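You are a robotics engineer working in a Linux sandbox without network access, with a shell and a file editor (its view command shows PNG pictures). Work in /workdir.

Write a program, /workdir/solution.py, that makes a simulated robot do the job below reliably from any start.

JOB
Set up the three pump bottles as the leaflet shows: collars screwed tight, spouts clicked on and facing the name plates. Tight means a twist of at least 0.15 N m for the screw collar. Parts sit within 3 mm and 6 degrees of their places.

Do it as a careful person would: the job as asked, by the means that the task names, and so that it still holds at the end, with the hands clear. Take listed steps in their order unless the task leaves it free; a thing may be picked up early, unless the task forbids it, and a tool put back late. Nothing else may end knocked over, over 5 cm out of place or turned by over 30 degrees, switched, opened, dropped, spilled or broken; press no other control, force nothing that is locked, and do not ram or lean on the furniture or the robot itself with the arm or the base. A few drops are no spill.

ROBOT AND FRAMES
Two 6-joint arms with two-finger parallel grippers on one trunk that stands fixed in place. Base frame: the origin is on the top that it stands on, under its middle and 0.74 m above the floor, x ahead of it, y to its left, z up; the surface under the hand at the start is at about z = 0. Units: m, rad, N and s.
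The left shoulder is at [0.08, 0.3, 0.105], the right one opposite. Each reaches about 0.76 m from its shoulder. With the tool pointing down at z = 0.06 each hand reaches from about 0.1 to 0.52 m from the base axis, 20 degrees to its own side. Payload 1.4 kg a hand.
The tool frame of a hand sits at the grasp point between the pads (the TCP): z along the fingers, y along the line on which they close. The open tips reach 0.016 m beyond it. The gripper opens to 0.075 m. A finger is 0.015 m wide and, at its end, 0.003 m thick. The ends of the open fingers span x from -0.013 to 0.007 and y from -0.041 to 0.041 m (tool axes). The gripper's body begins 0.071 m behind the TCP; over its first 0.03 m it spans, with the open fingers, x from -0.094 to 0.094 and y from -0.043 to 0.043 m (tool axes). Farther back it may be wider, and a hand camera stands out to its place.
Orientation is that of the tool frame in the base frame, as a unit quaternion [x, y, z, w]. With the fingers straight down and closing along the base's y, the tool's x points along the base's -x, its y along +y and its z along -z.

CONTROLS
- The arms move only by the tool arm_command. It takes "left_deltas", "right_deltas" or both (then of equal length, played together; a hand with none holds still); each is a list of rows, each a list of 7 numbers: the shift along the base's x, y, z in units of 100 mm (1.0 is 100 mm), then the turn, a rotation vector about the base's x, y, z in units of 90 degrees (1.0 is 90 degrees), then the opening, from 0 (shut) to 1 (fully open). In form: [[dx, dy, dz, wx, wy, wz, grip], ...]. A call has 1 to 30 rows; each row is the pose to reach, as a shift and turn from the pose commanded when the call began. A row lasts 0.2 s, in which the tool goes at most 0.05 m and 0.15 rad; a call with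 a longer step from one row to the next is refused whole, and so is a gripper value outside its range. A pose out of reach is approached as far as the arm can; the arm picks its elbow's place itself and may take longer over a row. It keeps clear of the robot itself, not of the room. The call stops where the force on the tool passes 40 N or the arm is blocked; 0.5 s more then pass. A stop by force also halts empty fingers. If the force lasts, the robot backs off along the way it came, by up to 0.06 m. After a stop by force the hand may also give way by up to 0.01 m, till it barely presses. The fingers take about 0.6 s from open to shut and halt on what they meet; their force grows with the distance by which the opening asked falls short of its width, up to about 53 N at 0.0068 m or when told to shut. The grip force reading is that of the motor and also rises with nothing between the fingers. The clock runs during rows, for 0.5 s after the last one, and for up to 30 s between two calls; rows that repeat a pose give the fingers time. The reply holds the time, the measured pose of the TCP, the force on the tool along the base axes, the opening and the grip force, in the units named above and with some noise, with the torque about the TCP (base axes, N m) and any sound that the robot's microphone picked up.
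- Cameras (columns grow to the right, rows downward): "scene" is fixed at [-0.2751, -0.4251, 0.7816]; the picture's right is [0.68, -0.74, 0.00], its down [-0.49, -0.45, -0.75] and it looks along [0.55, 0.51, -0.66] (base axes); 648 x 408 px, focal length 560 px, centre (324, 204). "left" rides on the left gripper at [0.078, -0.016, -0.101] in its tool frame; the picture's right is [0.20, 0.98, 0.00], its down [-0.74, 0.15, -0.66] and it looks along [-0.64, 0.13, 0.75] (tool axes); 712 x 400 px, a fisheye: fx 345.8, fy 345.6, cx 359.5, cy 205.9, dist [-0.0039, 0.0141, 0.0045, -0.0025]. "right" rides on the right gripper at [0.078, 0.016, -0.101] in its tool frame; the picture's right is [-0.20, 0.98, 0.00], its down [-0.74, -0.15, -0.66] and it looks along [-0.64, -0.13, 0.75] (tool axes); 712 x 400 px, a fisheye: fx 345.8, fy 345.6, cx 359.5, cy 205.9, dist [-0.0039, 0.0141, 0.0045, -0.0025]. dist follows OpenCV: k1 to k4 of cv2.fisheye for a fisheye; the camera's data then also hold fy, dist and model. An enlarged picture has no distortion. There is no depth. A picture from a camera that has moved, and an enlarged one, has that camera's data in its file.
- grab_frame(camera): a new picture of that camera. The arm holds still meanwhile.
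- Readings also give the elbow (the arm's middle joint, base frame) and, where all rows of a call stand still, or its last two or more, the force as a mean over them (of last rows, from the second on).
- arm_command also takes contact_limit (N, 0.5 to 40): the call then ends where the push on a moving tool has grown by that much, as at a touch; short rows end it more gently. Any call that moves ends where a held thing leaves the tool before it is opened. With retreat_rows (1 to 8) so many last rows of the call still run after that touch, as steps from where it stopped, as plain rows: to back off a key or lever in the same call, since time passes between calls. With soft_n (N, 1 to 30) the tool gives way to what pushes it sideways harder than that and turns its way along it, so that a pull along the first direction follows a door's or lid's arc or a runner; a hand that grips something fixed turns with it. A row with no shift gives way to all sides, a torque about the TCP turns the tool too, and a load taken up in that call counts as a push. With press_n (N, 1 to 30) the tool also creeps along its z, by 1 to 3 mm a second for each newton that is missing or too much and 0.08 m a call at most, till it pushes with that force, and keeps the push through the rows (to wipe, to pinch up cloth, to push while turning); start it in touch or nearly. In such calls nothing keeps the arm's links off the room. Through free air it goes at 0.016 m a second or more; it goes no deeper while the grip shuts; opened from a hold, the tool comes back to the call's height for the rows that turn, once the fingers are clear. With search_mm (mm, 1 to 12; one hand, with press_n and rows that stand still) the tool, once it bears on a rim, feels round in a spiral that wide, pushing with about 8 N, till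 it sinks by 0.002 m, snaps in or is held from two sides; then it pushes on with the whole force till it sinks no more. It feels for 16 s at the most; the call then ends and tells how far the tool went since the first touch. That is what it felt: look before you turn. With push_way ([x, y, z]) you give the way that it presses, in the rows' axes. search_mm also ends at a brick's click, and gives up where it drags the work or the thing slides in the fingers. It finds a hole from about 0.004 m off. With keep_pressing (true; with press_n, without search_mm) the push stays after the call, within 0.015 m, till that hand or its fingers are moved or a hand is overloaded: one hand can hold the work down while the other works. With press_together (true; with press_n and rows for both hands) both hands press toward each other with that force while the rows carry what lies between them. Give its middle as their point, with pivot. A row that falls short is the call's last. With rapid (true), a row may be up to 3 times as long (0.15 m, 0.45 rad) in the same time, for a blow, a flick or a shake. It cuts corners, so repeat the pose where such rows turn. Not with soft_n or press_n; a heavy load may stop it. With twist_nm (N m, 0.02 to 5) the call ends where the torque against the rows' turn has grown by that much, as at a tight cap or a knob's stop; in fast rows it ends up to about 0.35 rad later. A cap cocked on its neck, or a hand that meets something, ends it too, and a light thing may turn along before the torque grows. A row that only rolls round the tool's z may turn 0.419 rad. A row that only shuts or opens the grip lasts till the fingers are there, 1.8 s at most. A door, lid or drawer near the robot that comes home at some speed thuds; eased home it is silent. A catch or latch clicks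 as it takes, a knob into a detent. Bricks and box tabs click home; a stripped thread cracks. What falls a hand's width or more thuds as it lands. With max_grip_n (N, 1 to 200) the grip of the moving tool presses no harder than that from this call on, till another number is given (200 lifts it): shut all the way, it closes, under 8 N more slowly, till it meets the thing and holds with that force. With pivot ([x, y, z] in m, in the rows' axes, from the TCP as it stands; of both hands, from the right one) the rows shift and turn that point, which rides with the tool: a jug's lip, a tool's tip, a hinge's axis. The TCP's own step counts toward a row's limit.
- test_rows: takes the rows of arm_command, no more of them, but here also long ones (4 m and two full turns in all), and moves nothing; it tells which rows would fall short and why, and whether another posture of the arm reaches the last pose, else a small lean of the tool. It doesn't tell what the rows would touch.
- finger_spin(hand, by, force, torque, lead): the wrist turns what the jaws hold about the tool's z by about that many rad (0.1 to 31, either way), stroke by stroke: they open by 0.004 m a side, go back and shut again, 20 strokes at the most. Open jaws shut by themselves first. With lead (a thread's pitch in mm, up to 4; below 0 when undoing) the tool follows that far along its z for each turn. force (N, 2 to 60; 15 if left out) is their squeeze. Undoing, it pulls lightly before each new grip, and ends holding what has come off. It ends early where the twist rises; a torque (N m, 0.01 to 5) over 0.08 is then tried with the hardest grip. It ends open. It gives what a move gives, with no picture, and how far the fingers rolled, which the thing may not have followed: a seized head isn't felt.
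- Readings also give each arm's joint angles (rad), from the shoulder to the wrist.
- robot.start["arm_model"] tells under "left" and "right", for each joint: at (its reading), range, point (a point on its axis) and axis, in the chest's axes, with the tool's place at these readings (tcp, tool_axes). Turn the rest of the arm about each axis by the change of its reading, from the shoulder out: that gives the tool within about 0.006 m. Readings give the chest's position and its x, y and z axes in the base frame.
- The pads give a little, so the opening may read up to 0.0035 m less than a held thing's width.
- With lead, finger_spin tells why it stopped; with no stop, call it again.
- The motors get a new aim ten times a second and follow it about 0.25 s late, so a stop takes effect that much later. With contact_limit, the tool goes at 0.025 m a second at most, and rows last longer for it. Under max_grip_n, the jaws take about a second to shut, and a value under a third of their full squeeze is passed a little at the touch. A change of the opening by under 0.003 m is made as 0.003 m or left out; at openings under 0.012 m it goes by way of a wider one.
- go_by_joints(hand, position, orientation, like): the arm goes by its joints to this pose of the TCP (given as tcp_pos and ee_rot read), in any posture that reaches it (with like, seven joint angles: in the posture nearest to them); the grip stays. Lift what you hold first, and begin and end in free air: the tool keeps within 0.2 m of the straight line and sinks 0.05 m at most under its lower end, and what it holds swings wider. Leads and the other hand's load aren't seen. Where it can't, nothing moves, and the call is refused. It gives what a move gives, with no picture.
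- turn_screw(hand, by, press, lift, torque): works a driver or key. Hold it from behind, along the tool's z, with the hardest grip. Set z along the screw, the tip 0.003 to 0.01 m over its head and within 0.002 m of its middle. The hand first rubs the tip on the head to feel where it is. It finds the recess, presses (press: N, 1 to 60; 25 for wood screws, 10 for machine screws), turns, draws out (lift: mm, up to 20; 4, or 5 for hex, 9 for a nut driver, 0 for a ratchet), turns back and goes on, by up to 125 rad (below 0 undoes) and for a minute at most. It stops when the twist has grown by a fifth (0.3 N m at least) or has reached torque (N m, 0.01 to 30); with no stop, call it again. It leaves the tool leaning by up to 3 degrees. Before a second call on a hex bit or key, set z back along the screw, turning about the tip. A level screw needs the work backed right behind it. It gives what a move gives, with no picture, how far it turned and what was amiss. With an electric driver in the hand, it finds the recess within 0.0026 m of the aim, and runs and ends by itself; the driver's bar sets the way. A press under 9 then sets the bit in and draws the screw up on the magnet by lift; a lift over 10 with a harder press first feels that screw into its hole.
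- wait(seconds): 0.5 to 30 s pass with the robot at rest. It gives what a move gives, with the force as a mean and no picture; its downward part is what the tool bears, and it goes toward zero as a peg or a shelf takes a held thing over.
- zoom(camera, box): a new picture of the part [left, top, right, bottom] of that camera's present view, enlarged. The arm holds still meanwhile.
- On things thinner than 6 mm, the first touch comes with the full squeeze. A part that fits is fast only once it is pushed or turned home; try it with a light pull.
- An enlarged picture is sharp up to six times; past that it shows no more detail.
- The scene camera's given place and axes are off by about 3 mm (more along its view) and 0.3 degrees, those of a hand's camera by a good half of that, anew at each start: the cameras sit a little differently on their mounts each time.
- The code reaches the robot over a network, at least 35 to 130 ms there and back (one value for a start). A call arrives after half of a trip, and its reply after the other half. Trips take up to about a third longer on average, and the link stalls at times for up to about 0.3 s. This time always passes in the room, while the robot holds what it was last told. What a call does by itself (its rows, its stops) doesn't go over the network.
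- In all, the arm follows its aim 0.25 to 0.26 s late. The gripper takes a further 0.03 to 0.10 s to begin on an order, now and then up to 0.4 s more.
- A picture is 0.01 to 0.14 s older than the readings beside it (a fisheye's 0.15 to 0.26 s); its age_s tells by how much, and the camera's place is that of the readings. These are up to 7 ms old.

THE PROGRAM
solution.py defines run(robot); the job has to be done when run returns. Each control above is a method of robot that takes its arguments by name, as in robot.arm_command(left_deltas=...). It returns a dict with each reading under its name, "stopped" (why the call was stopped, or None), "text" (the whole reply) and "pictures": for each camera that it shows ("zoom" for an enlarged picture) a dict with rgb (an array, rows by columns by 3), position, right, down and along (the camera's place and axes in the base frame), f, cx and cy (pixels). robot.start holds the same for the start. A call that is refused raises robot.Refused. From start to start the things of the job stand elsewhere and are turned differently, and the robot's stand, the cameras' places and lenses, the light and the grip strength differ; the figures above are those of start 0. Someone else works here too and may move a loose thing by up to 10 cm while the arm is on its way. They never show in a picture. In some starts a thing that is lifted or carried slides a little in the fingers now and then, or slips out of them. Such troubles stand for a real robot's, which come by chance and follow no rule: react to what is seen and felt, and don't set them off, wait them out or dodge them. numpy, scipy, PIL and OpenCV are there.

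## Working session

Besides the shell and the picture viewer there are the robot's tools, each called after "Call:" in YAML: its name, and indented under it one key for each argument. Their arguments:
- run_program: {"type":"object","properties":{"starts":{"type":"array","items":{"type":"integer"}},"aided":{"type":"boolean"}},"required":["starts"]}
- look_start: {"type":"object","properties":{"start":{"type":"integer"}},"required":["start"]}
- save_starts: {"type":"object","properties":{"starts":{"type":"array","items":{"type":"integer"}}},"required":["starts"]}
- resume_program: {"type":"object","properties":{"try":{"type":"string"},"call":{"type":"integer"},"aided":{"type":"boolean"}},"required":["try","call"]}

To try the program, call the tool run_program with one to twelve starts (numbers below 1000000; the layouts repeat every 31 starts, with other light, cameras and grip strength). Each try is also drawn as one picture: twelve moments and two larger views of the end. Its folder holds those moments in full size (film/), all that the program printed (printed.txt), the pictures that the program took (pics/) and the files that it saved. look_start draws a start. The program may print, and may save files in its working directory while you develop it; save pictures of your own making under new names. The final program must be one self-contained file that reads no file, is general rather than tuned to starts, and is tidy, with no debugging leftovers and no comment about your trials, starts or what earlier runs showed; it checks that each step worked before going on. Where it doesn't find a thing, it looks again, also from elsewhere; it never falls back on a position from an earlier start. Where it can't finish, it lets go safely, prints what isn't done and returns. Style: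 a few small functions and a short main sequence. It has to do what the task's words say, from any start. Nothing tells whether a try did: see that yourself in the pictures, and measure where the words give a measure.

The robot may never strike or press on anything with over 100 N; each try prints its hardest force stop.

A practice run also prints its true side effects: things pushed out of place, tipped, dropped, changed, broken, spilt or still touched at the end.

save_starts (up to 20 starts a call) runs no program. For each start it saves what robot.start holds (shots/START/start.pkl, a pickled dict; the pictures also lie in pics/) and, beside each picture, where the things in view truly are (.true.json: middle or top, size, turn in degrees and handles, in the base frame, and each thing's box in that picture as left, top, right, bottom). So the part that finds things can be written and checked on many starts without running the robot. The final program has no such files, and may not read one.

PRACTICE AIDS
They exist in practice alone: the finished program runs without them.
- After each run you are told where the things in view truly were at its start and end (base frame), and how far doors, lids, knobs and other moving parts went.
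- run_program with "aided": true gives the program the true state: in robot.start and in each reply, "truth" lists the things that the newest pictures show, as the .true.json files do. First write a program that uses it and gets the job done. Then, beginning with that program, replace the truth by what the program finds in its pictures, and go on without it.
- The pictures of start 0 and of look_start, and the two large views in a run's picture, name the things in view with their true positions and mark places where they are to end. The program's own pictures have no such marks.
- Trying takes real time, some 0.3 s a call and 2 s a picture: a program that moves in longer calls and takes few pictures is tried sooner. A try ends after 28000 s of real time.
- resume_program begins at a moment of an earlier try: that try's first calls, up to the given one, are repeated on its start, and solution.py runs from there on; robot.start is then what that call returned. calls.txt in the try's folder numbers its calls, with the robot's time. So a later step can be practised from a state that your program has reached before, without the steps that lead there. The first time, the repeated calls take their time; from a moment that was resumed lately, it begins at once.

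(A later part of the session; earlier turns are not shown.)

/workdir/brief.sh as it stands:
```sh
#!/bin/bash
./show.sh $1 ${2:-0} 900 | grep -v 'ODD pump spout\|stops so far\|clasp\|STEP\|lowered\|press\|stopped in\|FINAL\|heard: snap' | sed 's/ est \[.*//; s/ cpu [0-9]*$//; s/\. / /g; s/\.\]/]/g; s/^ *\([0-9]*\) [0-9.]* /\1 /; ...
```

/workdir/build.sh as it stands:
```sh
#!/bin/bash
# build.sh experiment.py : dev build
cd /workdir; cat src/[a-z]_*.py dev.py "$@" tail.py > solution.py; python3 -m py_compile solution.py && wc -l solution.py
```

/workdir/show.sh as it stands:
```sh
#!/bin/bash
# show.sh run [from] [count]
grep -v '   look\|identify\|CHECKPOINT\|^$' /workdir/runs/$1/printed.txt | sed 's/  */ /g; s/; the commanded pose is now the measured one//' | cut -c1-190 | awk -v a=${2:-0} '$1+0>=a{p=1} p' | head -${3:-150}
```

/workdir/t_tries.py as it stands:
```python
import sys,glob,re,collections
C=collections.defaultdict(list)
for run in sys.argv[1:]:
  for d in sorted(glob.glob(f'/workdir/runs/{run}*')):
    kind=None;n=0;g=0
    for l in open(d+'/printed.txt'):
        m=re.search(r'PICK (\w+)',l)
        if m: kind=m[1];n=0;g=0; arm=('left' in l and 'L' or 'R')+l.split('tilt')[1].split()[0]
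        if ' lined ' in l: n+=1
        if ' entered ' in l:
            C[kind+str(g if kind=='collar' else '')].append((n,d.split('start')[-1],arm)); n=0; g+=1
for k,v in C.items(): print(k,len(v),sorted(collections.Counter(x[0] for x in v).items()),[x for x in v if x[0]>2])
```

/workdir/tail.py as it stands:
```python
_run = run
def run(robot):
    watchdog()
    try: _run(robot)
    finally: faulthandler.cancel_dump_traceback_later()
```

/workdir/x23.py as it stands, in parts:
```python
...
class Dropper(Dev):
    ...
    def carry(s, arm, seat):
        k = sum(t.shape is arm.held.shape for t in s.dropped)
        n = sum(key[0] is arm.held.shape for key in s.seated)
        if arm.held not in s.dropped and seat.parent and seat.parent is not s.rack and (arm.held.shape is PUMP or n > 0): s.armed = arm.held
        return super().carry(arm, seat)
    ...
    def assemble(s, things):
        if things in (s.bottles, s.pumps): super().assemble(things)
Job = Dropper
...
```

```bash
cd /workdir && grep -h "LEAN" runs/045_*/printed.txt | sed 's/.*LEAN \([0-9.]*\).* tilt \([0-9]*\).*/\2:\1/' | sort | tr '\n' ' '; echo; grep -h "FINAL.*plate" runs/045_*/printed.txt | sed 's/.*tilt //' | tr '\n' ' '; echo; python3 t_tries.py runs/045_* 2>&1 | tail -14; ./brief.sh 045_start37 600 | grep -v ODD | head -70
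```

```text
0:0.0 0:0.0 0:0.0 0:0.0 0:0.1 0:0.1 0:0.1 0:0.1 0:0.1 0:0.1 0:0.1 0:0.2 0:0.2 0:0.2 0:0.3 0:0.3 0:0.3 0:0.3 0:0.3 0:0.3 0:0.3 0:0.4 0:0.4 0:0.4 0:0.4 0:0.5 0:0.5 0:0.6 0:0.6 0:0.6 0:0.6 1:0.3 3:1.9 4:1.8 4:2.0 5:1.9 5:2.5 6:2.5 
4 0 0 0 0 0 0 0 0 0 0 1 0 0 0 0 0 0 0 0 0 0 0 0 0 0 0 0 0 0 0 0 0 0 0 0 
607 SITS spout [0.6 0.3 -0.4 -0 -0.3 0.1] | [340 -15 149] foot 138 yaw -90 tilt 0
607 STOPOVER [176.2 -194 0 -0 -0 -101.9] cost 0.4 2.0
607 PICK spout [324 -168 0] right tilt 0
623 SITS spout [0 0 -0.1 -0 -0 -0.6] | [173 -210 11] foot 0 yaw -13 tilt 0
623 PICK spout [176 -194 -0] right tilt 30
649 lined [0 0] [0.1 0.2 5.5 0.1 -0.3 -0.8] | [338 60 165] foot 153 yaw -92 tilt 1
651 entered [-0.8 -0.8 -9 0.8 -0.2 -0.9] | [340 61 150] foot 138 yaw -92 tilt 2
658 SITS spout [-0.6 -0.3 -0.5 -0.1 -0.7 -0.9] | [340 61 149] foot 138 yaw -92 tilt 0
658 PICK name plate [325 266 8] left tilt 47
676 lined [0 0] [0.3 -0.6 2.8 -0 0.5 0.8] | [305 135 52] foot 36 yaw -89 tilt 4
678 entered [-1.1 -0.1 -5.4 0.4 1.5 0.6] | [304 135 44] foot 28 yaw -89 tilt 5
684 SITS name plate [0.7 0.7 0.6 0.2 0.2 -0.6] | [304 136 38] foot 22 yaw -90 tilt 4
689 LEAN 2.0 [0 0.5 0.1 -0.1 3.5 -0 ] | [304 136 38] foot 22 yaw -90 tilt 4
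Trouble: the name plate leans
689 RECOVER ['<module>:75', 'run:1789', 'assemble:1598', 'insist:1585']
689 PICK name plate [299 137 22] left tilt 52
707 lined [0 -0] [0.4 -1.2 3.7 -0.8 -0 -0.2] | [304 134 53] foot 37 yaw -90 tilt 2
709 entered [-1 0.3 -6.1 1 1.1 -0.1] | [303 135 43] foot 27 yaw -90 tilt 3
715 SITS name plate [-1.3 0.7 -0.4 0 -0.1 1.1] | [302 136 38] foot 22 yaw -90 tilt 5
720 LEAN 2.5 [0.1 0.5 0.1 -0.1 -4.5 -0.2] | [302 136 38] foot 22 yaw -90 tilt 5
Trouble: the name plate leans
720 RECOVER ['<module>:75', 'run:1789', 'assemble:1598', 'insist:1585']
720 PICK name plate [299 137 22] left tilt 47
739 lined [0 0] [0.6 -1.2 4.8 0.2 0.2 1.2] | [304 134 54] foot 38 yaw -89 tilt 5
741 entered [-0.2 0.6 -5.9 2.4 1.6 1 ] | [304 135 44] foot 27 yaw -90 tilt 6
746 SITS name plate [0.7 0.1 0.4 0.3 0.1 -1.3] | [304 135 38] foot 22 yaw -91 tilt 4
751 LEAN 1.8 [-0.2 0 0.1 -0 3.5 -0.7] | [304 135 38] foot 22 yaw -91 tilt 4
751 PICK name plate [386 261 8] left tilt 47
773 lined [0 0] [0.1 -0.7 3.1 -0.8 -0.1 1.3] | [303 -15 52] foot 36 yaw -89 tilt 1
776 entered [0.1 0.6 -8.5 1 0.4 1.7] | [303 -14 41] foot 25 yaw -89 tilt 1
781 SITS name plate [-0.1 -0.8 -0.2 -0.2 -0.1 -0.4] | [302 -15 38] foot 22 yaw -90 tilt 0
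786 LEAN 0.6 [-0.4 -0.6 -0.1 -0.1 -0.3 -0.7] | [302 -15 38] foot 22 yaw -90 tilt 0
786 STOPOVER [324.1 266.4 8.2 0 0 -5.4] cost 2.7 4.2
786 PICK name plate [262 273 8] left tilt 10
804 lined [-0 0] [1.6 -0.1 3.7 0.8 -0.1 -0.4] | [331 265 38] foot 22 yaw -97 tilt 1
806 entered [0.2 -0.2 -5.1 0.4 1.4 -0.5] | [331 265 30] foot 13 yaw -97 tilt 1
811 SITS name plate [0.2 -0.9 -0.3 -0 -0.1 -0.6] | [330 264 24] foot 8 yaw -97 tilt 0
811 PICK name plate [324 265 8] left tilt 47
837 lined [-0 0] [0.8 -1.5 5.6 0.2 -0.3 -0.3] | [304 59 55] foot 39 yaw -91 tilt 1
839 entered [-0.8 0.2 -7.1 1.2 0.9 -0.3] | [303 61 42] foot 26 yaw -91 tilt 3
844 SITS name plate [-0.2 -0.2 0.2 -0 -0.2 0 ] | [303 60 38] foot 22 yaw -90 tilt 0
849 LEAN 0.1 [0.2 0.1 -0 -0.1 -0.2 -0.4] | [303 60 38] foot 22 yaw -90 tilt 0
The three pump bottles are set up.
850 END cpu 337 real 2684
- -
```

```bash
cd /workdir && sed -e 's/ and (arm.held.shape is PUMP or n > 0)//' -e 's/if things in (s.bottles, s.pumps): super().assemble(things)/if things is s.bottles: super().assemble(things); s.search(s.things); s.withdraw(); s.look(); s.say("LAST"); s.odd()/' x23.py > x25.py && ./build.sh x25.py
```

```text
1848 solution.py
```

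Call:
run_program:
  starts: [47,63,64,67,68,70,71,73]
  aided: true

```text
start 47: the program ran to its end; ended at 770 s after 273 calls; force stops 0; side effects: none; picture: runs/046_start47/film.png
truly, at the start (base frame, m): blue square bottle middle [0.2, -0.208, 0.052], turned -135.0 degrees; white pump middle [0.458, 0.34, 0.072], turned 90.0 degrees; blue name plate middle [0.396, 0.268, 0.024], turned -90.0 degrees; cream square bottle middle [0.321, -0.11, 0.052], turned -103.0 degrees; white pump middle [0.396, 0.34, 0.072], turned 90.0 degrees; cream name plate middle [0.334, 0.268, 0.024], turned -90.0 degrees; red square bottle middle [0.464, -0.018, 0.052], turned 98.0 degrees; white pump middle [0.334, 0.34, 0.072], turned 90.0 degrees; red name plate middle [0.458, 0.268, 0.024], turned -90.0 degrees; screw collar middle [0.169, 0.047, 0.008], turned 41.0 degrees; pump spout middle [0.148, 0.142, 0.011], turned -140.0 degrees; screw collar middle [0.431, 0.114, 0.008], turned -160.0 degrees; pump spout middle [0.241, -0.041, 0.011], turned -54.0 degrees; screw collar middle [0.249, 0.163, 0.008], turned -116.0 degrees; pump spout middle [0.494, 0.143, 0.011], turned -12.0 degrees; drying rack middle [0.396, 0.297, 0.049], turned 90.0 degrees
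truly, at the end (base frame, m): blue square bottle middle [0.354, 0.134, 0.06], turned 0.0 degrees; white pump middle [0.458, 0.34, 0.072], turned 90.0 degrees; blue name plate middle [0.396, 0.268, 0.024], turned -90.0 degrees; cream square bottle middle [0.354, 0.061, 0.06], turned 180.0 degrees; white pump middle [0.396, 0.34, 0.072], turned 90.0 degrees; cream name plate middle [0.334, 0.268, 0.024], turned -90.0 degrees; red square bottle middle [0.354, -0.016, 0.06], turned -90.0 degrees; white pump middle [0.334, 0.34, 0.072], turned 90.0 degrees; red name plate middle [0.458, 0.268, 0.024], turned -90.0 degrees; screw collar middle [0.169, 0.047, 0.008], turned 41.0 degrees; pump spout middle [0.148, 0.142, 0.011], turned -140.0 degrees; screw collar middle [0.431, 0.114, 0.008], turned -160.0 degrees; pump spout middle [0.241, -0.041, 0.011], turned -54.0 degrees; screw collar middle [0.249, 0.163, 0.008], turned -116.0 degrees; pump spout middle [0.494, 0.143, 0.011], turned -12.0 degrees; large hair roller middle [0.235, 0.545, 0.031], turned 90.0 degrees
                                                                                                                                                                                                                                                                                                                                                                                                                                                                                                                                                                                                                                                                                                                                                                                                                                                                                                                                                                                                                                                                                                                                                                                                                                                                                                                                                                  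                                                                                                                                                                                                                                                                                                                                                                                                                                                                                                                                                                                                                                                                                                                                                                                                                                                                                                                                                                                                                                                                                                                                                                                                                                -

start 63: the program ran to its end; ended at 980 s after 321 calls; force stops 0; side effects: none; picture: runs/046_start63/film.png
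truly, at the start (base frame, m): blue square bottle middle [0.356, -0.273, 0.052], turned -65.0 degrees; white pump middle [0.434, 0.213, 0.072], turned 93.0 degrees; blue name plate middle [0.376, 0.137, 0.024], turned -87.0 degrees; cream square bottle middle [0.454, -0.113, 0.052], turned -112.0 degrees; white pump middle [0.372, 0.209, 0.072], turned 93.0 degrees; cream name plate middle [0.314, 0.134, 0.024], turned -87.0 degrees; red square bottle middle [0.092, 0.069, 0.052], turned 59.0 degrees; white pump middle [0.31, 0.205, 0.072], turned 93.0 degrees; red name plate middle [0.438, 0.141, 0.024], turned -87.0 degrees; screw collar middle [0.203, 0.203, 0.008], turned 89.0 degrees; pump spout middle [0.198, 0.068, 0.011], turned 45.0 degrees; screw collar middle [0.208, -0.101, 0.008], turned -85.0 degrees; pump spout middle [0.282, -0.218, 0.011], turned 24.0 degrees; screw collar middle [0.506, 0.224, 0.008], turned -135.0 degrees; pump spout middle [0.159, -0.021, 0.011], turned -133.0 degrees; medium hair roller middle [0.363, 0.311, 0.031], turned 90.0 degrees
truly, at the end (base frame, m): blue square bottle middle [0.353, 0.035, 0.06], turned 0.0 degrees; white pump middle [0.434, 0.213, 0.072], turned 93.0 degrees; blue name plate middle [0.376, 0.137, 0.024], turned -87.0 degrees; cream square bottle middle [0.353, -0.04, 0.06], turned 0.0 degrees; white pump middle [0.372, 0.209, 0.072], turned 93.0 degrees; cream name plate middle [0.314, 0.134, 0.024], turned -87.0 degrees; red square bottle middle [0.354, -0.115, 0.06], turned 88.0 degrees; white pump middle [0.31, 0.205, 0.072], turned 93.0 degrees; red name plate middle [0.438, 0.141, 0.024], turned -87.0 degrees; screw collar middle [0.203, 0.203, 0.008], turned 89.0 degrees; screw collar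 middle [0.208, -0.101, 0.008], turned -85.0 degrees; screw collar middle [0.506, 0.224, 0.008], turned -135.0 degrees; toy duck middle [0.21, -0.52, 0.021], turned -60.0 degrees; orange bath cup middle [0.125, -0.525, 0.017], turned 90.0 degrees; large hair roller middle [0.235, 0.445, 0.031], turned 90.0 degrees; teal bath cup middle [0.3, -0.525, 0.017], turned 90.0 degrees
                                                                                                                                                                                                                                                                                                                                                                                                                                                                                                                                                                                                                                                                                                                                                                                                                                                                                                                                                                                                                                                                                                                                                                                                                                                                                                                                                                                                                                                                                                                                                                                                                                                                                                                                                                                                                                                                                                                                                                                                                                                                                                    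                                                                                                                                                                                                                                                                                                                                                                                                                                                                                              -

start 64: the program ran to its end; ended at 1130 s after 442 calls; force stops 0; side effects: none; picture: runs/046_start64/film.png
truly, at the start (base frame, m): blue square bottle middle [0.101, -0.109, 0.052], turned -127.0 degrees; blue name plate middle [0.407, 0.142, 0.024], turned -89.0 degrees; cream square bottle middle [0.457, -0.285, 0.052], turned -145.0 degrees; white pump middle [0.406, 0.214, 0.072], turned 91.0 degrees; cream name plate middle [0.345, 0.141, 0.024], turned -89.0 degrees; red square bottle middle [0.326, -0.197, 0.052], turned -2.0 degrees; white pump middle [0.344, 0.213, 0.072], turned 91.0 degrees; red name plate middle [0.469, 0.143, 0.024], turned -89.0 degrees; screw collar middle [0.171, -0.062, 0.008], turned 71.0 degrees; pump spout middle [0.185, 0.169, 0.011], turned 122.0 degrees; screw collar middle [0.465, 0.062, 0.008], turned 137.0 degrees; pump spout middle [0.486, -0.014, 0.011], turned 165.0 degrees; screw collar middle [0.269, 0.132, 0.008], turned 31.0 degrees; pump spout middle [0.496, -0.101, 0.011], turned -46.0 degrees; medium hair roller middle [0.363, 0.311, 0.031], turned 90.0 degrees; small hair roller middle [0.363, 0.378, 0.031], turned 90.0 degrees
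truly, at the end (base frame, m): blue square bottle middle [0.354, 0.036, 0.06], turned 0.0 degrees; white pump middle [0.468, 0.215, 0.072], turned 91.0 degrees; blue name plate middle [0.407, 0.142, 0.024], turned -89.0 degrees; cream square bottle middle [0.354, -0.039, 0.06], turned -180.0 degrees; white pump middle [0.406, 0.214, 0.072], turned 91.0 degrees; cream name plate middle [0.345, 0.141, 0.024], turned -89.0 degrees; red square bottle middle [0.355, -0.115, 0.06], turned 0.0 degrees; white pump middle [0.344, 0.213, 0.072], turned 91.0 degrees; red name plate middle [0.469, 0.143, 0.024], turned -89.0 degrees; screw collar middle [0.171, -0.062, 0.008], turned 71.0 degrees; screw collar middle [0.465, 0.062, 0.008], turned 137.0 degrees; pump spout middle [0.486, -0.014, 0.011], turned 165.0 degrees; pump spout middle [0.485, -0.082, 0.008], turned -61.0 degrees; orange bath cup middle [0.125, -0.525, 0.017], turned 90.0 degrees; toy duck middle [0.21, -0.52, 0.021], turned -60.0 degrees; small hair roller middle [0.235, 0.378, 0.031], turned 90.0 degrees
                                                                                                                                                                                                                                                                                                                                                                                                                                                                                                                                                                                                                                                                                                                                                                                                                                                                                                                                                                                                                                                                                                                                                                                                                                                                                                                                                                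                                                                                                                                                                                                                                                                                                                                                                                                                                                                                                                                                                                                                                                                                                                                                                                                                                                                                                                                                                                                                                                                                                                                                                                                                                  -

start 67: the program ran to its end; ended at 623 s after 258 calls; force stops 0; side effects: none; picture: runs/046_start67/film.png
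truly, at the start (base frame, m): blue square bottle middle [0.164, -0.251, 0.052], turned 66.0 degrees; white pump middle [0.471, 0.145, 0.072], turned 85.0 degrees; blue name plate middle [0.402, 0.079, 0.024], turned -95.0 degrees; cream square bottle middle [0.468, -0.083, 0.052], turned -117.0 degrees; white pump middle [0.409, 0.151, 0.072], turned 85.0 degrees; cream name plate middle [0.341, 0.085, 0.024], turned -95.0 degrees; red square bottle middle [0.458, -0.218, 0.052], turned -107.0 degrees; white pump middle [0.347, 0.156, 0.072], turned 85.0 degrees; red name plate middle [0.464, 0.073, 0.024], turned -95.0 degrees; screw collar middle [0.155, -0.021, 0.008], turned -62.0 degrees; pump spout middle [0.245, -0.084, 0.011], turned -158.0 degrees; screw collar middle [0.19, 0.13, 0.008], turned 48.0 degrees; pump spout middle [0.421, -0.352, 0.011], turned -46.0 degrees; screw collar middle [0.224, -0.009, 0.008], turned 136.0 degrees; pump spout middle [0.169, -0.129, 0.011], turned 113.0 degrees; small hair roller middle [0.363, 0.278, 0.031], turned 90.0 degrees
truly, at the end (base frame, m): blue square bottle middle [0.354, -0.066, 0.06], turned -180.0 degrees; white pump middle [0.471, 0.145, 0.072], turned 85.0 degrees; blue name plate middle [0.402, 0.079, 0.024], turned -95.0 degrees; cream square bottle middle [0.354, -0.14, 0.06], turned -179.0 degrees; white pump middle [0.409, 0.151, 0.072], turned 85.0 degrees; cream name plate middle [0.341, 0.085, 0.024], turned -95.0 degrees; red square bottle middle [0.353, -0.216, 0.06], turned -90.0 degrees; white pump middle [0.347, 0.156, 0.072], turned 85.0 degrees; red name plate middle [0.464, 0.073, 0.024], turned -95.0 degrees; screw collar middle [0.155, -0.021, 0.008], turned -62.0 degrees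; pump spout middle [0.245, -0.084, 0.011], turned -158.0 degrees; screw collar middle [0.19, 0.13, 0.008], turned 48.0 degrees; pump spout middle [0.421, -0.352, 0.011], turned -46.0 degrees; screw collar middle [0.224, -0.009, 0.008], turned 136.0 degrees; pump spout middle [0.169, -0.129, 0.011], turned 113.0 degrees; toy duck middle [0.21, -0.62, 0.021], turned -60.0 degrees
                                                                                                                                                                                                                                                                                                                                                                                                                                                                                                                                                                                                                                                                                                                                                                                                                                                                                                                                                                                                                                                                                                                                                                                                                                                                                                                                                                                                                                                                                                                                                                                                                                                                                                                                                                                                                                                                                                                                                                                                                                                                                                  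                                                                                                                                                                                                                                                                                                                                                                                                                                                                                                -

start 68: the program ran to its end; ended at 656 s after 213 calls; force stops 0; side effects: none; picture: runs/046_start68/film.png
truly, at the start (base frame, m): blue square bottle middle [0.247, -0.003, 0.052], turned -2.0 degrees; white pump middle [0.399, 0.33, 0.072], turned 84.0 degrees; blue name plate middle [0.329, 0.265, 0.024], turned -96.0 degrees; cream square bottle middle [0.166, -0.147, 0.052], turned -39.0 degrees; white pump middle [0.336, 0.337, 0.072], turned 56.0 degrees; cream name plate middle [0.268, 0.271, 0.024], turned -96.0 degrees; red square bottle middle [0.455, 0.035, 0.052], turned -34.0 degrees; white pump middle [0.275, 0.343, 0.072], turned 84.0 degrees; red name plate middle [0.391, 0.258, 0.024], turned -96.0 degrees; screw collar middle [0.434, 0.127, 0.008], turned 124.0 degrees; pump spout middle [0.179, 0.102, 0.011], turned 115.0 degrees; screw collar middle [0.249, 0.085, 0.008], turned -26.0 degrees; pump spout middle [0.453, -0.103, 0.011], turned 4.0 degrees; screw collar middle [0.177, 0.274, 0.008], turned 107.0 degrees; pump spout middle [0.341, -0.173, 0.011], turned 73.0 degrees; drying rack middle [0.333, 0.294, 0.049], turned 84.0 degrees
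truly, at the end (base frame, m): blue square bottle middle [0.354, 0.135, 0.06], turned 2.0 degrees; white pump middle [0.399, 0.33, 0.072], turned 84.0 degrees; blue name plate middle [0.329, 0.265, 0.024], turned -96.0 degrees; cream square bottle middle [0.417, 0.074, 0.046], turned -53.0 degrees; white pump middle [0.336, 0.337, 0.072], turned 56.0 degrees; cream name plate middle [0.268, 0.271, 0.024], turned -96.0 degrees; red square bottle middle [0.463, 0.032, 0.052], turned -38.0 degrees; white pump middle [0.275, 0.343, 0.072], turned 84.0 degrees; red name plate middle [0.391, 0.258, 0.024], turned -96.0 degrees; screw collar middle [0.433, 0.129, 0.008], turned 124.0 degrees; pump spout middle [0.179, 0.102, 0.011], turned 115.0 degrees; screw collar middle [0.249, 0.085, 0.008], turned -26.0 degrees; pump spout middle [0.453, -0.103, 0.011], turned 4.0 degrees; screw collar middle [0.177, 0.274, 0.008], turned 107.0 degrees; pump spout middle [0.341, -0.173, 0.011], turned 73.0 degrees; large hair roller middle [0.235, 0.545, 0.031], turned 90.0 degrees
                                                                                                                                                                                                                                                                                                                                                                                                                                                                                                                                                                                                                                                                                                                                                                                                                                                                                                                                                                                                                                                                                                                                                                                                                                                                                                                                                                   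                                                                                                                                                                                                                                                                                                                                                                                                                                                                                                                                                                                                                                                                                                                                                                                                                                                                                                                                                                                                                                                                                                                                                                                                                               -

start 70: the program ran to its end; ended at 695 s after 249 calls; force stops 0; side effects: none; picture: runs/046_start70/film.png
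truly, at the start (base frame, m): blue square bottle middle [0.171, -0.176, 0.052], turned 4.0 degrees; white pump middle [0.478, 0.316, 0.072], turned 96.0 degrees; blue name plate middle [0.424, 0.238, 0.024], turned -84.0 degrees; cream square bottle middle [0.434, 0.08, 0.052], turned -106.0 degrees; white pump middle [0.416, 0.309, 0.072], turned 96.0 degrees; cream name plate middle [0.362, 0.232, 0.024], turned -84.0 degrees; red square bottle middle [0.232, -0.049, 0.052], turned 76.0 degrees; white pump middle [0.355, 0.303, 0.072], turned 96.0 degrees; red name plate middle [0.485, 0.244, 0.024], turned -84.0 degrees; screw collar middle [0.176, 0.057, 0.008], turned 144.0 degrees; pump spout middle [0.401, -0.095, 0.011], turned -87.0 degrees; screw collar middle [0.276, 0.251, 0.008], turned 3.0 degrees; pump spout middle [0.24, 0.061, 0.011], turned 150.0 degrees; screw collar middle [0.175, 0.19, 0.008], turned -22.0 degrees; pump spout middle [0.258, -0.164, 0.011], turned 104.0 degrees; drying rack middle [0.421, 0.267, 0.049], turned 96.0 degrees
truly, at the end (base frame, m): blue square bottle middle [0.353, 0.136, 0.06], turned -90.0 degrees; white pump middle [0.478, 0.316, 0.072], turned 96.0 degrees; blue name plate middle [0.424, 0.238, 0.024], turned -84.0 degrees; cream square bottle middle [0.354, 0.06, 0.06], turned 90.0 degrees; white pump middle [0.416, 0.309, 0.072], turned 96.0 degrees; cream name plate middle [0.362, 0.232, 0.024], turned -84.0 degrees; red square bottle middle [0.355, -0.014, 0.06], turned -90.0 degrees; white pump middle [0.355, 0.303, 0.072], turned 96.0 degrees; red name plate middle [0.485, 0.244, 0.024], turned -84.0 degrees; screw collar middle [0.176, 0.057, 0.008], turned 144.0 degrees; pump spout middle [0.401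, -0.095, 0.011], turned -87.0 degrees; screw collar middle [0.276, 0.251, 0.008], turned 3.0 degrees; pump spout middle [0.24, 0.061, 0.011], turned 150.0 degrees; screw collar middle [0.175, 0.19, 0.008], turned -22.0 degrees; pump spout middle [0.258, -0.164, 0.011], turned 104.0 degrees; large hair roller middle [0.235, 0.545, 0.031], turned 90.0 degrees
                                                                                                                                                                                                                                                                                                                                                                                                                                                                                                                                                                                                                                                                                                                                                                                                                                                                                                                                                                                                                                                                                                                                                                                                                                                                                                                                                                                                                                                                                                                                                                                                                                                                                                                                                                                                                                                                                                                                                                                                                                                                                                                       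                                                                                                                                                                                                                                                                                                                                                                                                                                                                           -

start 71: the program ran to its end; ended at 420 s after 121 calls; force stops 0; side effects: none; picture: runs/046_start71/film.png
truly, at the start (base frame, m): blue square bottle middle [0.379, -0.218, 0.052], turned -112.0 degrees; white pump middle [0.395, 0.267, 0.072], turned 78.0 degrees; blue name plate middle [0.319, 0.21, 0.024], turned -102.0 degrees; cream square bottle middle [0.116, -0.123, 0.052], turned 82.0 degrees; white pump middle [0.334, 0.28, 0.072], turned 78.0 degrees; cream name plate middle [0.258, 0.223, 0.024], turned -102.0 degrees; red square bottle middle [0.248, -0.29, 0.052], turned 120.0 degrees; white pump middle [0.273, 0.293, 0.072], turned 78.0 degrees; red name plate middle [0.379, 0.197, 0.024], turned -102.0 degrees; screw collar middle [0.149, 0.218, 0.008], turned -123.0 degrees; pump spout middle [0.186, -0.102, 0.011], turned 25.0 degrees; screw collar middle [0.027, 0.114, 0.008], turned -3.0 degrees; pump spout middle [0.42, 0.093, 0.011], turned 103.0 degrees; screw collar middle [0.125, 0.092, 0.008], turned 69.0 degrees; pump spout middle [0.407, -0.029, 0.011], turned 117.0 degrees; large hair roller middle [0.441, 0.428, 0.031], turned 90.0 degrees
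truly, at the end (base frame, m): blue square bottle middle [0.379, -0.218, 0.052], turned -112.0 degrees; white pump middle [0.395, 0.267, 0.072], turned 78.0 degrees; blue name plate middle [0.319, 0.21, 0.024], turned -102.0 degrees; cream square bottle middle [0.116, -0.123, 0.052], turned 82.0 degrees; white pump middle [0.334, 0.28, 0.072], turned 78.0 degrees; cream name plate middle [0.258, 0.223, 0.024], turned -102.0 degrees; red square bottle middle [0.347, -0.137, 0.025], turned 146.0 degrees; white pump middle [0.273, 0.293, 0.072], turned 78.0 degrees; red name plate middle [0.379, 0.197, 0.024], turned -102.0 degrees; screw collar middle [0.149, 0.218, 0.008], turned -123.0 degrees; pump spout middle [0.186, -0.102, 0.011], turned 25.0 degrees; screw collar middle [0.027, 0.114, 0.008], turned -3.0 degrees; pump spout middle [0.42, 0.093, 0.011], turned 103.0 degrees; screw collar middle [0.125, 0.092, 0.008], turned 69.0 degrees; pump spout middle [0.407, -0.029, 0.011], turned 117.0 degrees; small hair roller middle [0.249, 0.495, 0.031], turned 90.0 degrees
                                                                                                                                                                                                                                                                                                                                                                                                                                                                                                                                                                                                                                                                                                                                                                                                                                                                                                                                                                                                                                                                                                                                                                                                                                                                                                                                                           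                                                                                                                                                                                                                                                                                                                                                                                                                                                                                                                                                                                                                                                                                                                                                                                                                                                                                                                                                                                                                                                                                                                                                                                                                                       -

start 73: the program ran to its end; ended at 2011 s after 690 calls; force stops 0; side effects: none; picture: runs/046_start73/film.png
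truly, at the start (base frame, m): blue square bottle middle [0.444, -0.386, 0.052], turned 35.0 degrees; white pump middle [0.46, 0.137, 0.072], turned 104.0 degrees; blue name plate middle [0.418, 0.052, 0.024], turned -76.0 degrees; cream square bottle middle [0.291, -0.318, 0.052], turned 149.0 degrees; white pump middle [0.4, 0.122, 0.072], turned 104.0 degrees; cream name plate middle [0.358, 0.037, 0.024], turned -76.0 degrees; red square bottle middle [0.121, -0.133, 0.052], turned -1.0 degrees; white pump middle [0.34, 0.106, 0.072], turned 104.0 degrees; red name plate middle [0.478, 0.067, 0.024], turned -76.0 degrees; screw collar middle [0.182, 0.157, 0.008], turned 5.0 degrees; pump spout middle [0.162, -0.326, 0.011], turned -112.0 degrees; screw collar middle [0.21, -0.019, 0.008], turned 174.0 degrees; pump spout middle [0.365, -0.4, 0.011], turned 26.0 degrees; screw collar middle [0.204, 0.053, 0.008], turned -148.0 degrees; pump spout middle [0.467, -0.191, 0.011], turned -95.0 degrees; small hair roller middle [0.363, 0.278, 0.031], turned 90.0 degrees
truly, at the end (base frame, m): blue square bottle middle [0.495, -0.194, 0.025], turned 104.0 degrees; white pump middle [0.46, 0.137, 0.072], turned 104.0 degrees; blue name plate middle [0.418, 0.052, 0.024], turned -76.0 degrees; cream square bottle middle [0.354, -0.14, 0.06], turned 0.0 degrees; white pump middle [0.4, 0.122, 0.072], turned 104.0 degrees; cream name plate middle [0.358, 0.037, 0.024], turned -76.0 degrees; red square bottle middle [0.353, -0.215, 0.06], turned 89.0 degrees; white pump middle [0.34, 0.106, 0.072], turned 104.0 degrees; red name plate middle [0.478, 0.067, 0.024], turned -76.0 degrees; pump spout middle [0.162, -0.326, 0.011], turned -112.0 degrees; screw collar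 middle [0.21, -0.019, 0.008], turned 174.0 degrees; pump spout middle [0.365, -0.4, 0.011], turned 26.0 degrees; screw collar middle [0.204, 0.053, 0.008], turned -148.0 degrees; pump spout middle [0.504, -0.062, 0.011], turned 35.0 degrees; toy duck middle [0.21, -0.62, 0.021], turned -60.0 degrees; orange bath cup middle [0.125, -0.625, 0.017], turned 90.0 degrees
                                                                                                                                                                                                                                                                                                                                                                                                                                                                                                                                                                                                                                                                                                                                                                                                                                                                                                                                                                                                                                                                                                                                                                                                                                                                                                                                                                                                                                                                                                                                                                                                                                                                                                                                                                                                                                                                                                                                                                                                                                                                                                              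                                                                                                                                                                                                                                                                                                                                                                                                                                                                                    -
```

```bash
cd /workdir && for r in runs/046_*; do echo "== $r"; grep 'Trouble\|Giving\|Traceback\|DROPPED\|VERIF\|FOUND' $r/printed.txt | grep -v 'left the tool' | sed 's/  */ /g; s/ est \[.*//' | cut -c1-110 | uniq -c | sed 's/^ *1 //' | head -40; done
```

```text
== runs/046_start47
 33 77.1 DROPPED bottle row 21 [355. 59. 143.]
 50 131.6 FOUND | TRUE [343. 82. 66.] foot 19 yaw 22 tilt 74
Trouble: the bottle is not where it was
 59 168.4 VERIFY bottle 2 | TRUE [356. 88. 61.] foot 34 yaw 31 tilt 90
 63 181.2 VERIFIED False
 76 240.4 FOUND | TRUE [358. 92. 59.] foot 34 yaw 39 tilt 90
 121 339.1 DROPPED bottle row 7 [319. -16. 222.]
 153 469.8 FOUND | TRUE [ 251. -166. 25.] foot 0 yaw 88 tilt 90
 200 570.3 DROPPED bottle row 10 [406. -25. 175.]
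 219 632.1 FOUND | TRUE [483. -83. 25.] foot 0 yaw -30 tilt 90
== runs/046_start63
 54 165.3 DROPPED bottle row 10 [ 354. -116. 154.]
 70 209.9 FOUND | TRUE [ 364. -190. 42.] foot -8 yaw 8 tilt 122
Trouble: the bottle is not where it was
 95 300.3 VERIFY bottle 2 | TRUE [ 129. -108. 25.] foot 0 yaw -144 tilt 90
 101 316.4 VERIFIED False
 119 410.3 FOUND | TRUE [ 129. -108. 25.] foot 0 yaw -144 tilt 90
 187 549.8 DROPPED bottle row 1 [ 370. -242. 151.]
 225 621.6 DROPPED bottle row 21 [340. -43. 225.]
 292 916.6 FOUND | TRUE [369. -34. 82.] foot 22 yaw 6 tilt 31
== runs/046_start64
 56 125.1 DROPPED bottle row 7 [ 355. -121. 124.]
 73 176.9 FOUND | TRUE [ 362. -111. 73.] foot 16 yaw 0 tilt 11
Trouble: the bottle is not where it was
 163 361.1 VERIFY bottle 2 | TRUE [ 356. -114. 60.] foot 8 yaw 1 tilt 180
 168 372.1 VERIFIED False
 198 508.8 FOUND | TRUE [ 356. -114. 60.] foot 8 yaw 1 tilt 180
 262 662.0 DROPPED bottle row 7 [337. 21. 172.]
 294 788.1 FOUND | TRUE [163. 67. 25.] foot 0 yaw -42 tilt 90
 353 930.6 DROPPED bottle row 5 [ 417. -159. 207.]
 370 975.3 FOUND | TRUE [ 503. -125. 25.] foot 0 yaw 31 tilt 90
== runs/046_start67
 37 88.3 DROPPED bottle row 10 [ 396. -218. 146.]
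 54 132.3 FOUND | TRUE [ 477. -236. 25.] foot 0 yaw -3 tilt 90
 54 132.3 VERIFY rack 4 
 58 158.4 VERIFIED False
 119 283.0 DROPPED bottle row 4 [401. -98. 162.]
 137 336.3 FOUND | TRUE [472. -36. 25.] foot 0 yaw 45 tilt 90
 208 490.8 DROPPED bottle row 3 [ 222. -200. 196.]
 226 543.4 FOUND | TRUE [ 183. -235. 52.] foot 0 yaw 70 tilt 0
== runs/046_start68
 37 90.9 DROPPED bottle row 4 [320. 82. 164.]
 54 138.7 FOUND | TRUE [298. 40. 86.] foot 34 yaw 0 tilt 0
Trouble: the bottle is not where it was
 83 228.4 VERIFY bottle 2 | TRUE [149. -8. 25.] foot 0 yaw 55 tilt 90
 86 233.7 VERIFIED True
Trouble: the bottle is not where it was
 94 251.6 VERIFY bottle 2 | TRUE [149. -8. 25.] foot 0 yaw 55 tilt 90
 97 255.7 VERIFIED True
Trouble: the bottle is not where it was
 105 271.3 VERIFY bottle 2 | TRUE [149. -8. 25.] foot 0 yaw 55 tilt 90
 108 274.9 VERIFIED True
Trouble: the bottle is not where it was
 116 289.6 VERIFY bottle 2 | TRUE [149. -8. 25.] foot 0 yaw 55 tilt 90
 120 293.5 VERIFIED False
 133 351.4 FOUND | TRUE [149. -8. 25.] foot 0 yaw 55 tilt 90
 180 456.2 DROPPED bottle row 11 [356. 64. 124.]
 199 524.0 FOUND | TRUE [417. 74. 46.] foot -7 yaw -53 tilt 115
 199 524.0 VERIFY bottle 3 | TRUE [463. 32. 52.] foot 0 yaw -38 tilt 0
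 202 544.4 VERIFIED True
      7 Trouble: the bottle is out of reach
Giving up: the bottle is out of reach
== runs/046_start70
 31 70.4 DROPPED bottle row 1 [261. -45. 128.]
 74 295.0 FOUND | TRUE [141. -75. 25.] foot 0 yaw 116 tilt 90
Trouble: too near to the robot itself
 124 415.5 DROPPED bottle row 1 [437. 90. 167.]
 142 467.6 FOUND | TRUE [459. 155. 25.] foot 0 yaw 73 tilt 90
 209 619.3 DROPPED bottle row 21 [357. 139. 137.]
== runs/046_start71
 63 168.6 DROPPED bottle row 5 [ 305. -107. 158.]
 82 231.7 FOUND | TRUE [ 332. -131. 48.] foot -1 yaw 90 tilt 67
Trouble: the bottle is not where it was
 93 277.3 VERIFY bottle 2 | TRUE [ 347. -137. 25.] foot 0 yaw 146 tilt 89
 98 291.1 VERIFIED False
 112 343.6 FOUND | TRUE [ 347. -137. 25.] foot 0 yaw 146 tilt 90
      6 Trouble: the bottle is out of reach
Giving up: the bottle is out of reach
== runs/046_start73
 43 103.9 DROPPED bottle row 2 [ 151. -125. 131.]
 68 189.7 FOUND | TRUE [ 126. -178. 53.] foot -2 yaw -11 tilt 43
 107 291.7 DROPPED bottle row 10 [ 333. -149. 234.]
 126 354.6 FOUND | TRUE [356. -65. 59.] foot 34 yaw 154 tilt 90
 164 453.1 DROPPED bottle row 12 [ 407. -207. 201.]
 184 517.0 VERIFY spout 3 | TRUE [504. -62. 11.] foot 0 yaw 35 tilt 180
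 187 534.0 VERIFIED False
 205 591.4 FOUND | TRUE [ 495. -194. 25.] foot 0 yaw 104 tilt 90
      7 Trouble: found no spout
Giving up: found no spout
```

```bash
cd /workdir && ./show.sh 046_start63 70 22 | grep -v ODD | cut -c1-150; echo; ./show.sh 046_start68 54 16 | grep -v ODD| cut -c1-150; echo; ./show.sh 046_start71 78 16 | grep -v ODD| cut -c1-150; echo; ./show.sh 046_start47 46 14 | grep -v ODD| cut -c1-150; echo;  ./show.sh 046_start64 70 30 | grep -v ODD| cut -c1-150; grep -h TIGHT runs/046_*/printed.txt | cut -c1-150 | head -20
```

```text
 70 209.9 FOUND | TRUE [ 364. -190. 42.] foot -8 yaw 8 tilt 122 est [ 363. -197.]
 70 209.9 RETRACED bottle True
 70 209.9 STOPOVER [ 206.1 -237.4 24.5 -93.3 49.9 93.3] cost 1.6 5.3 cpu 6
 70 209.9 PICK bottle [ 352. -147. 69.] right tilt 120 cpu 123
 78 257.6 clasp [ 0.4 0.2 -0.4 0.3 0.1 0.4] w 49.9
 86 276.0 lowered [ 0. 3. 1.4 -0.1 -1. 1.5] lag [ 0.4 0. 0.9 -0.8 -0.1 0.9] F [ 1. -2. 3.] w 49.9
 89 281.5 SITS bottle [ 0.9 0.2 0.5 -0.7 -0.6 0.6] | TRUE [ 176. -194. 25.] foot 0 yaw -145 tilt 90 est [ 172. -188.]
 89 281.5 PICK bottle [ 206. -237. 24.] right tilt 60 cpu 133
Trouble: the bottle is not where it was
 93 294.9 RECOVER ['insist:1743', 'install:1548', 'pick:1714', 'approach:1319']
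 95 300.3 VERIFY bottle 2 | TRUE [ 129. -108. 25.] foot 0 yaw -144 tilt 90 est [ 172. -188.]
 101 316.4 VERIFIED False
 107 347.9 EXAMINE bottle [ 124. -102. 26.]
 merit 0.88 centre [ 129. -109. 25.] tilt 89 heading 125
 merit 0.88 centre [ 129. -109. 25.] tilt 89 heading 125
 merit 0.87 centre [ 130. -108. 26.] tilt 89 heading 125
 merit 0.87 centre [ 130. -108. 26.] tilt 89 heading 125
 119 410.3 FOUND | TRUE [ 129. -108. 25.] foot 0 yaw -144 tilt 90 est [ 124. -102.]
 119 410.3 STOPOVER [ 253.4 -231.2 24.5 83.8 58.6 -83.8] cost 0.3 3.2 cpu 7
 119 410.3 PICK bottle [ 159. -151. 24.] right tilt 90 cpu 214

 54 138.7 FOUND | TRUE [298. 40. 86.] foot 34 yaw 0 tilt 0 est [299. 42.]
 54 138.7 RETRACED bottle True
 54 138.7 STOPOVER [129.8 -36.4 24.5 -43.2 82.3 43.2] cost 3.8 3.8 cpu 5
 54 138.7 PICK bottle [300. 42. 122.] right tilt 135 cpu 79
 54 138.7 TIGHT ROUTE 5 1.5s 44 62 80 89 87 84 82 73 66 58 51 45 39 34 30 27 24 22 21 21 21 22 24 25 26 28 29 30 23 13 11
 61 180.0 clasp [-1.2 -0.4 0.6 0. 0.4 -0. ] w 49.8
 69 196.2 lowered [ 0.4 0.3 1. 0.6 -0. 0.3] lag [-0.5 0.1 0.5 -2.4 1. 0.7] F [-1. -0. 2.] w 49.8
 73 202.1 SITS bottle [ 0.5 0.2 0.2 -0.2 -0.7 -0.7] | TRUE [149. -8. 25.] foot 0 yaw 55 tilt 90 est [164. 13.]
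 73 202.1 PICK bottle [130. -36. 25.] left tilt 45 cpu 90
 81 223.1 clasp [-0.6 -0.7 -0.3 0.2 -0. 0.3] w 66.9
Trouble: the bottle is not where it was
 81 223.1 RECOVER ['insist:1604', 'move:1440', 'pick:1346', 'clasp:1327']
 83 228.4 VERIFY bottle 2 | TRUE [149. -8. 25.] foot 0 yaw 55 tilt 90 est [164. 13.]
 86 233.7 VERIFIED True
 86 233.7 PICK bottle [129. -36. 25.] left tilt 45 cpu 98

 82 231.7 FOUND | TRUE [ 332. -131. 48.] foot -1 yaw 90 tilt 67 est [ 339. -126.]
 82 231.7 RETRACED bottle True
 82 231.7 PICK bottle [ 306. -169. 28.] right tilt 75 cpu 133
 90 270.2 clasp [ -3.2 -12.5 -0.4 2. -1.4 -0.2] w 67.0
Trouble: the bottle is not where it was
 90 270.2 RECOVER ['insist:1604', 'move:1440', 'pick:1346', 'clasp:1327']
 93 277.3 VERIFY bottle 2 | TRUE [ 347. -137. 25.] foot 0 yaw 146 tilt 89 est [ 339. -126.]
 98 291.1 VERIFIED False
 101 291.1 EXAMINE bottle [ 340. -150. 40.]
 merit 0.88 centre [ 350. -137. 27.] tilt 89 heading 56
 merit 0.87 centre [ 350. -137. 25.] tilt 89 heading 56
 merit 0.86 centre [ 349. -137. 26.] tilt 89 heading 56
 merit 0.86 centre [ 349. -137. 26.] tilt 89 heading 56
 112 343.6 FOUND | TRUE [ 347. -137. 25.] foot 0 yaw 146 tilt 90 est [ 355. -131.]

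 50 131.6 FOUND | TRUE [343. 82. 66.] foot 19 yaw 22 tilt 74 est [340. 87.]
 50 131.6 RETRACED bottle True
 50 131.6 PICK bottle [370. 38. 51.] right tilt 60 cpu 72
 56 161.2 clasp [ 0.4 -22.5 -38. 5.1 -2.9 2.1] w 66.4
Trouble: the bottle is not where it was
 56 161.2 RECOVER ['insist:1604', 'move:1440', 'pick:1346', 'clasp:1327']
 59 168.4 VERIFY bottle 2 | TRUE [356. 88. 61.] foot 34 yaw 31 tilt 90 est [340. 86.]
 63 181.2 VERIFIED False
 66 181.2 EXAMINE bottle [356. 102. 51.]
 merit 0.86 centre [357. 91. 61.] tilt 89 heading 129
 merit 0.86 centre [358. 91. 59.] tilt 90 heading 128
 merit 0.86 centre [359. 91. 61.] tilt 89 heading 128

 73 176.9 FOUND | TRUE [ 362. -111. 73.] foot 16 yaw 0 tilt 11 est [ 356. -108.]
 73 176.9 RETRACED bottle True
 73 176.9 STOPOVER [ 196.6 -323.1 24.5 -67.4 70.5 67.4] cost 2.7 3.4 cpu 27
 73 176.9 PICK bottle [ 366. -103. 108.] right tilt 120 cpu 140
 82 225.0 clasp [-0.9 0.1 0.5 -0.5 -0.7 -0.1] w 49.6
 96 248.2 lowered [-0.9 3.4 2.6 0.1 -0.9 0.3] lag [-0.3 0.9 0.9 -3.6 0.9 0. ] F [-1. 0. 9.] w 49.6
 100 253.9 SITS bottle [ 0.2 0. 0. -0. -0.2 0.7] | TRUE [ 195. -288. 25.] foot 0 yaw 88 tilt 90 est [ 199. -263.]
 100 253.9 PICK bottle [ 197. -323. 24.] right tilt 60 cpu 151
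 113 284.8 clasp [-0.1 -0.1 -0.1 -0. 0.8 -1. ] w 50.0
 123 301.4 lined [0. 0.] [-0.1 0.4 5.2 -0.3 0.3 -0.2] | TRUE [ 354. -114. 77.] foot 24 yaw 1 tilt 179 est [ 353. -110.]
 131 313.1 lined [-0. 0.] [-0.4 1.1 3.9 -0.1 -0.4 -0.3] | TRUE [ 353. -114. 75.] foot 22 yaw 1 tilt 180 est [ 352. -109.]
 143 330.5 lined [ 1.3 -0.5] [ 1.1 0.1 2.8 0.3 0.4 -0.5] | TRUE [ 355. -115. 74.] foot 21 yaw 0 tilt 179 est [ 355. -111.]
 145 333.7 entered [-0.7 -1.2 -7.8 -0.9 1.6 -0.7] | TRUE [ 354. -115. 64.] foot 10 yaw 0 tilt 178 est [ 354. -111.]
 147 336.9 SLID bottle [-1.5 -0. -6.5 -0.3 3.7 0.3] | TRUE [ 358. -113. 60.] foot 7 yaw 1 tilt 178 est [ 357. -109.]
 155 348.5 lowered [ 2.3 0.5 5.9 0.1 -0.7 -0.4] lag [-0.4 2.4 2.7 4.6 -3.3 1.2] F [-3. 1. 13.] w 49.6
 160 354.3 SITS bottle [-0. 0. 0. 0. 0. 0.] | TRUE [ 356. -114. 60.] foot 8 yaw 1 tilt 180 est [ 353. -110.]
Trouble: the bottle is not where it was
 160 354.3 RECOVER ['assemble:1617', 'insist:1604', 'move:1449', 'release:1429']
 163 361.1 VERIFY bottle 2 | TRUE [ 356. -114. 60.] foot 8 yaw 1 tilt 180 est [ 353. -110.]
 168 372.1 VERIFIED False
 171 372.1 EXAMINE bottle [ 520. -109. 62.]
 merit 0.29 centre [ 528. -168. 58.] tilt 45 heading -132
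 merit 0.25 centre [ 541. -143. 69.] tilt 99 heading 53
 merit 0.23 centre [ 545. -153. 37.] tilt 65 heading 70
 merit 0.20 centre [ 504. -142. 71.] tilt 77 heading 83
 187 447.6 EXAMINE bottle [ 361. -105. 47.]
 merit 0.88 centre [ 355. -108. 60.] tilt 180 heading -73
 merit 0.88 centre [ 354. -109. 59.] tilt 180 heading 68
 merit 0.42 centre [ 366. -112. 60.] tilt 160 heading -35
  54  138.7   TIGHT ROUTE 5 1.5s 44 62 80 89 87 84 82 73 66 58 51 45 39 34 30 27 24 22 21 21 21 22 24 25 26 28 29 30 23 13 11
```

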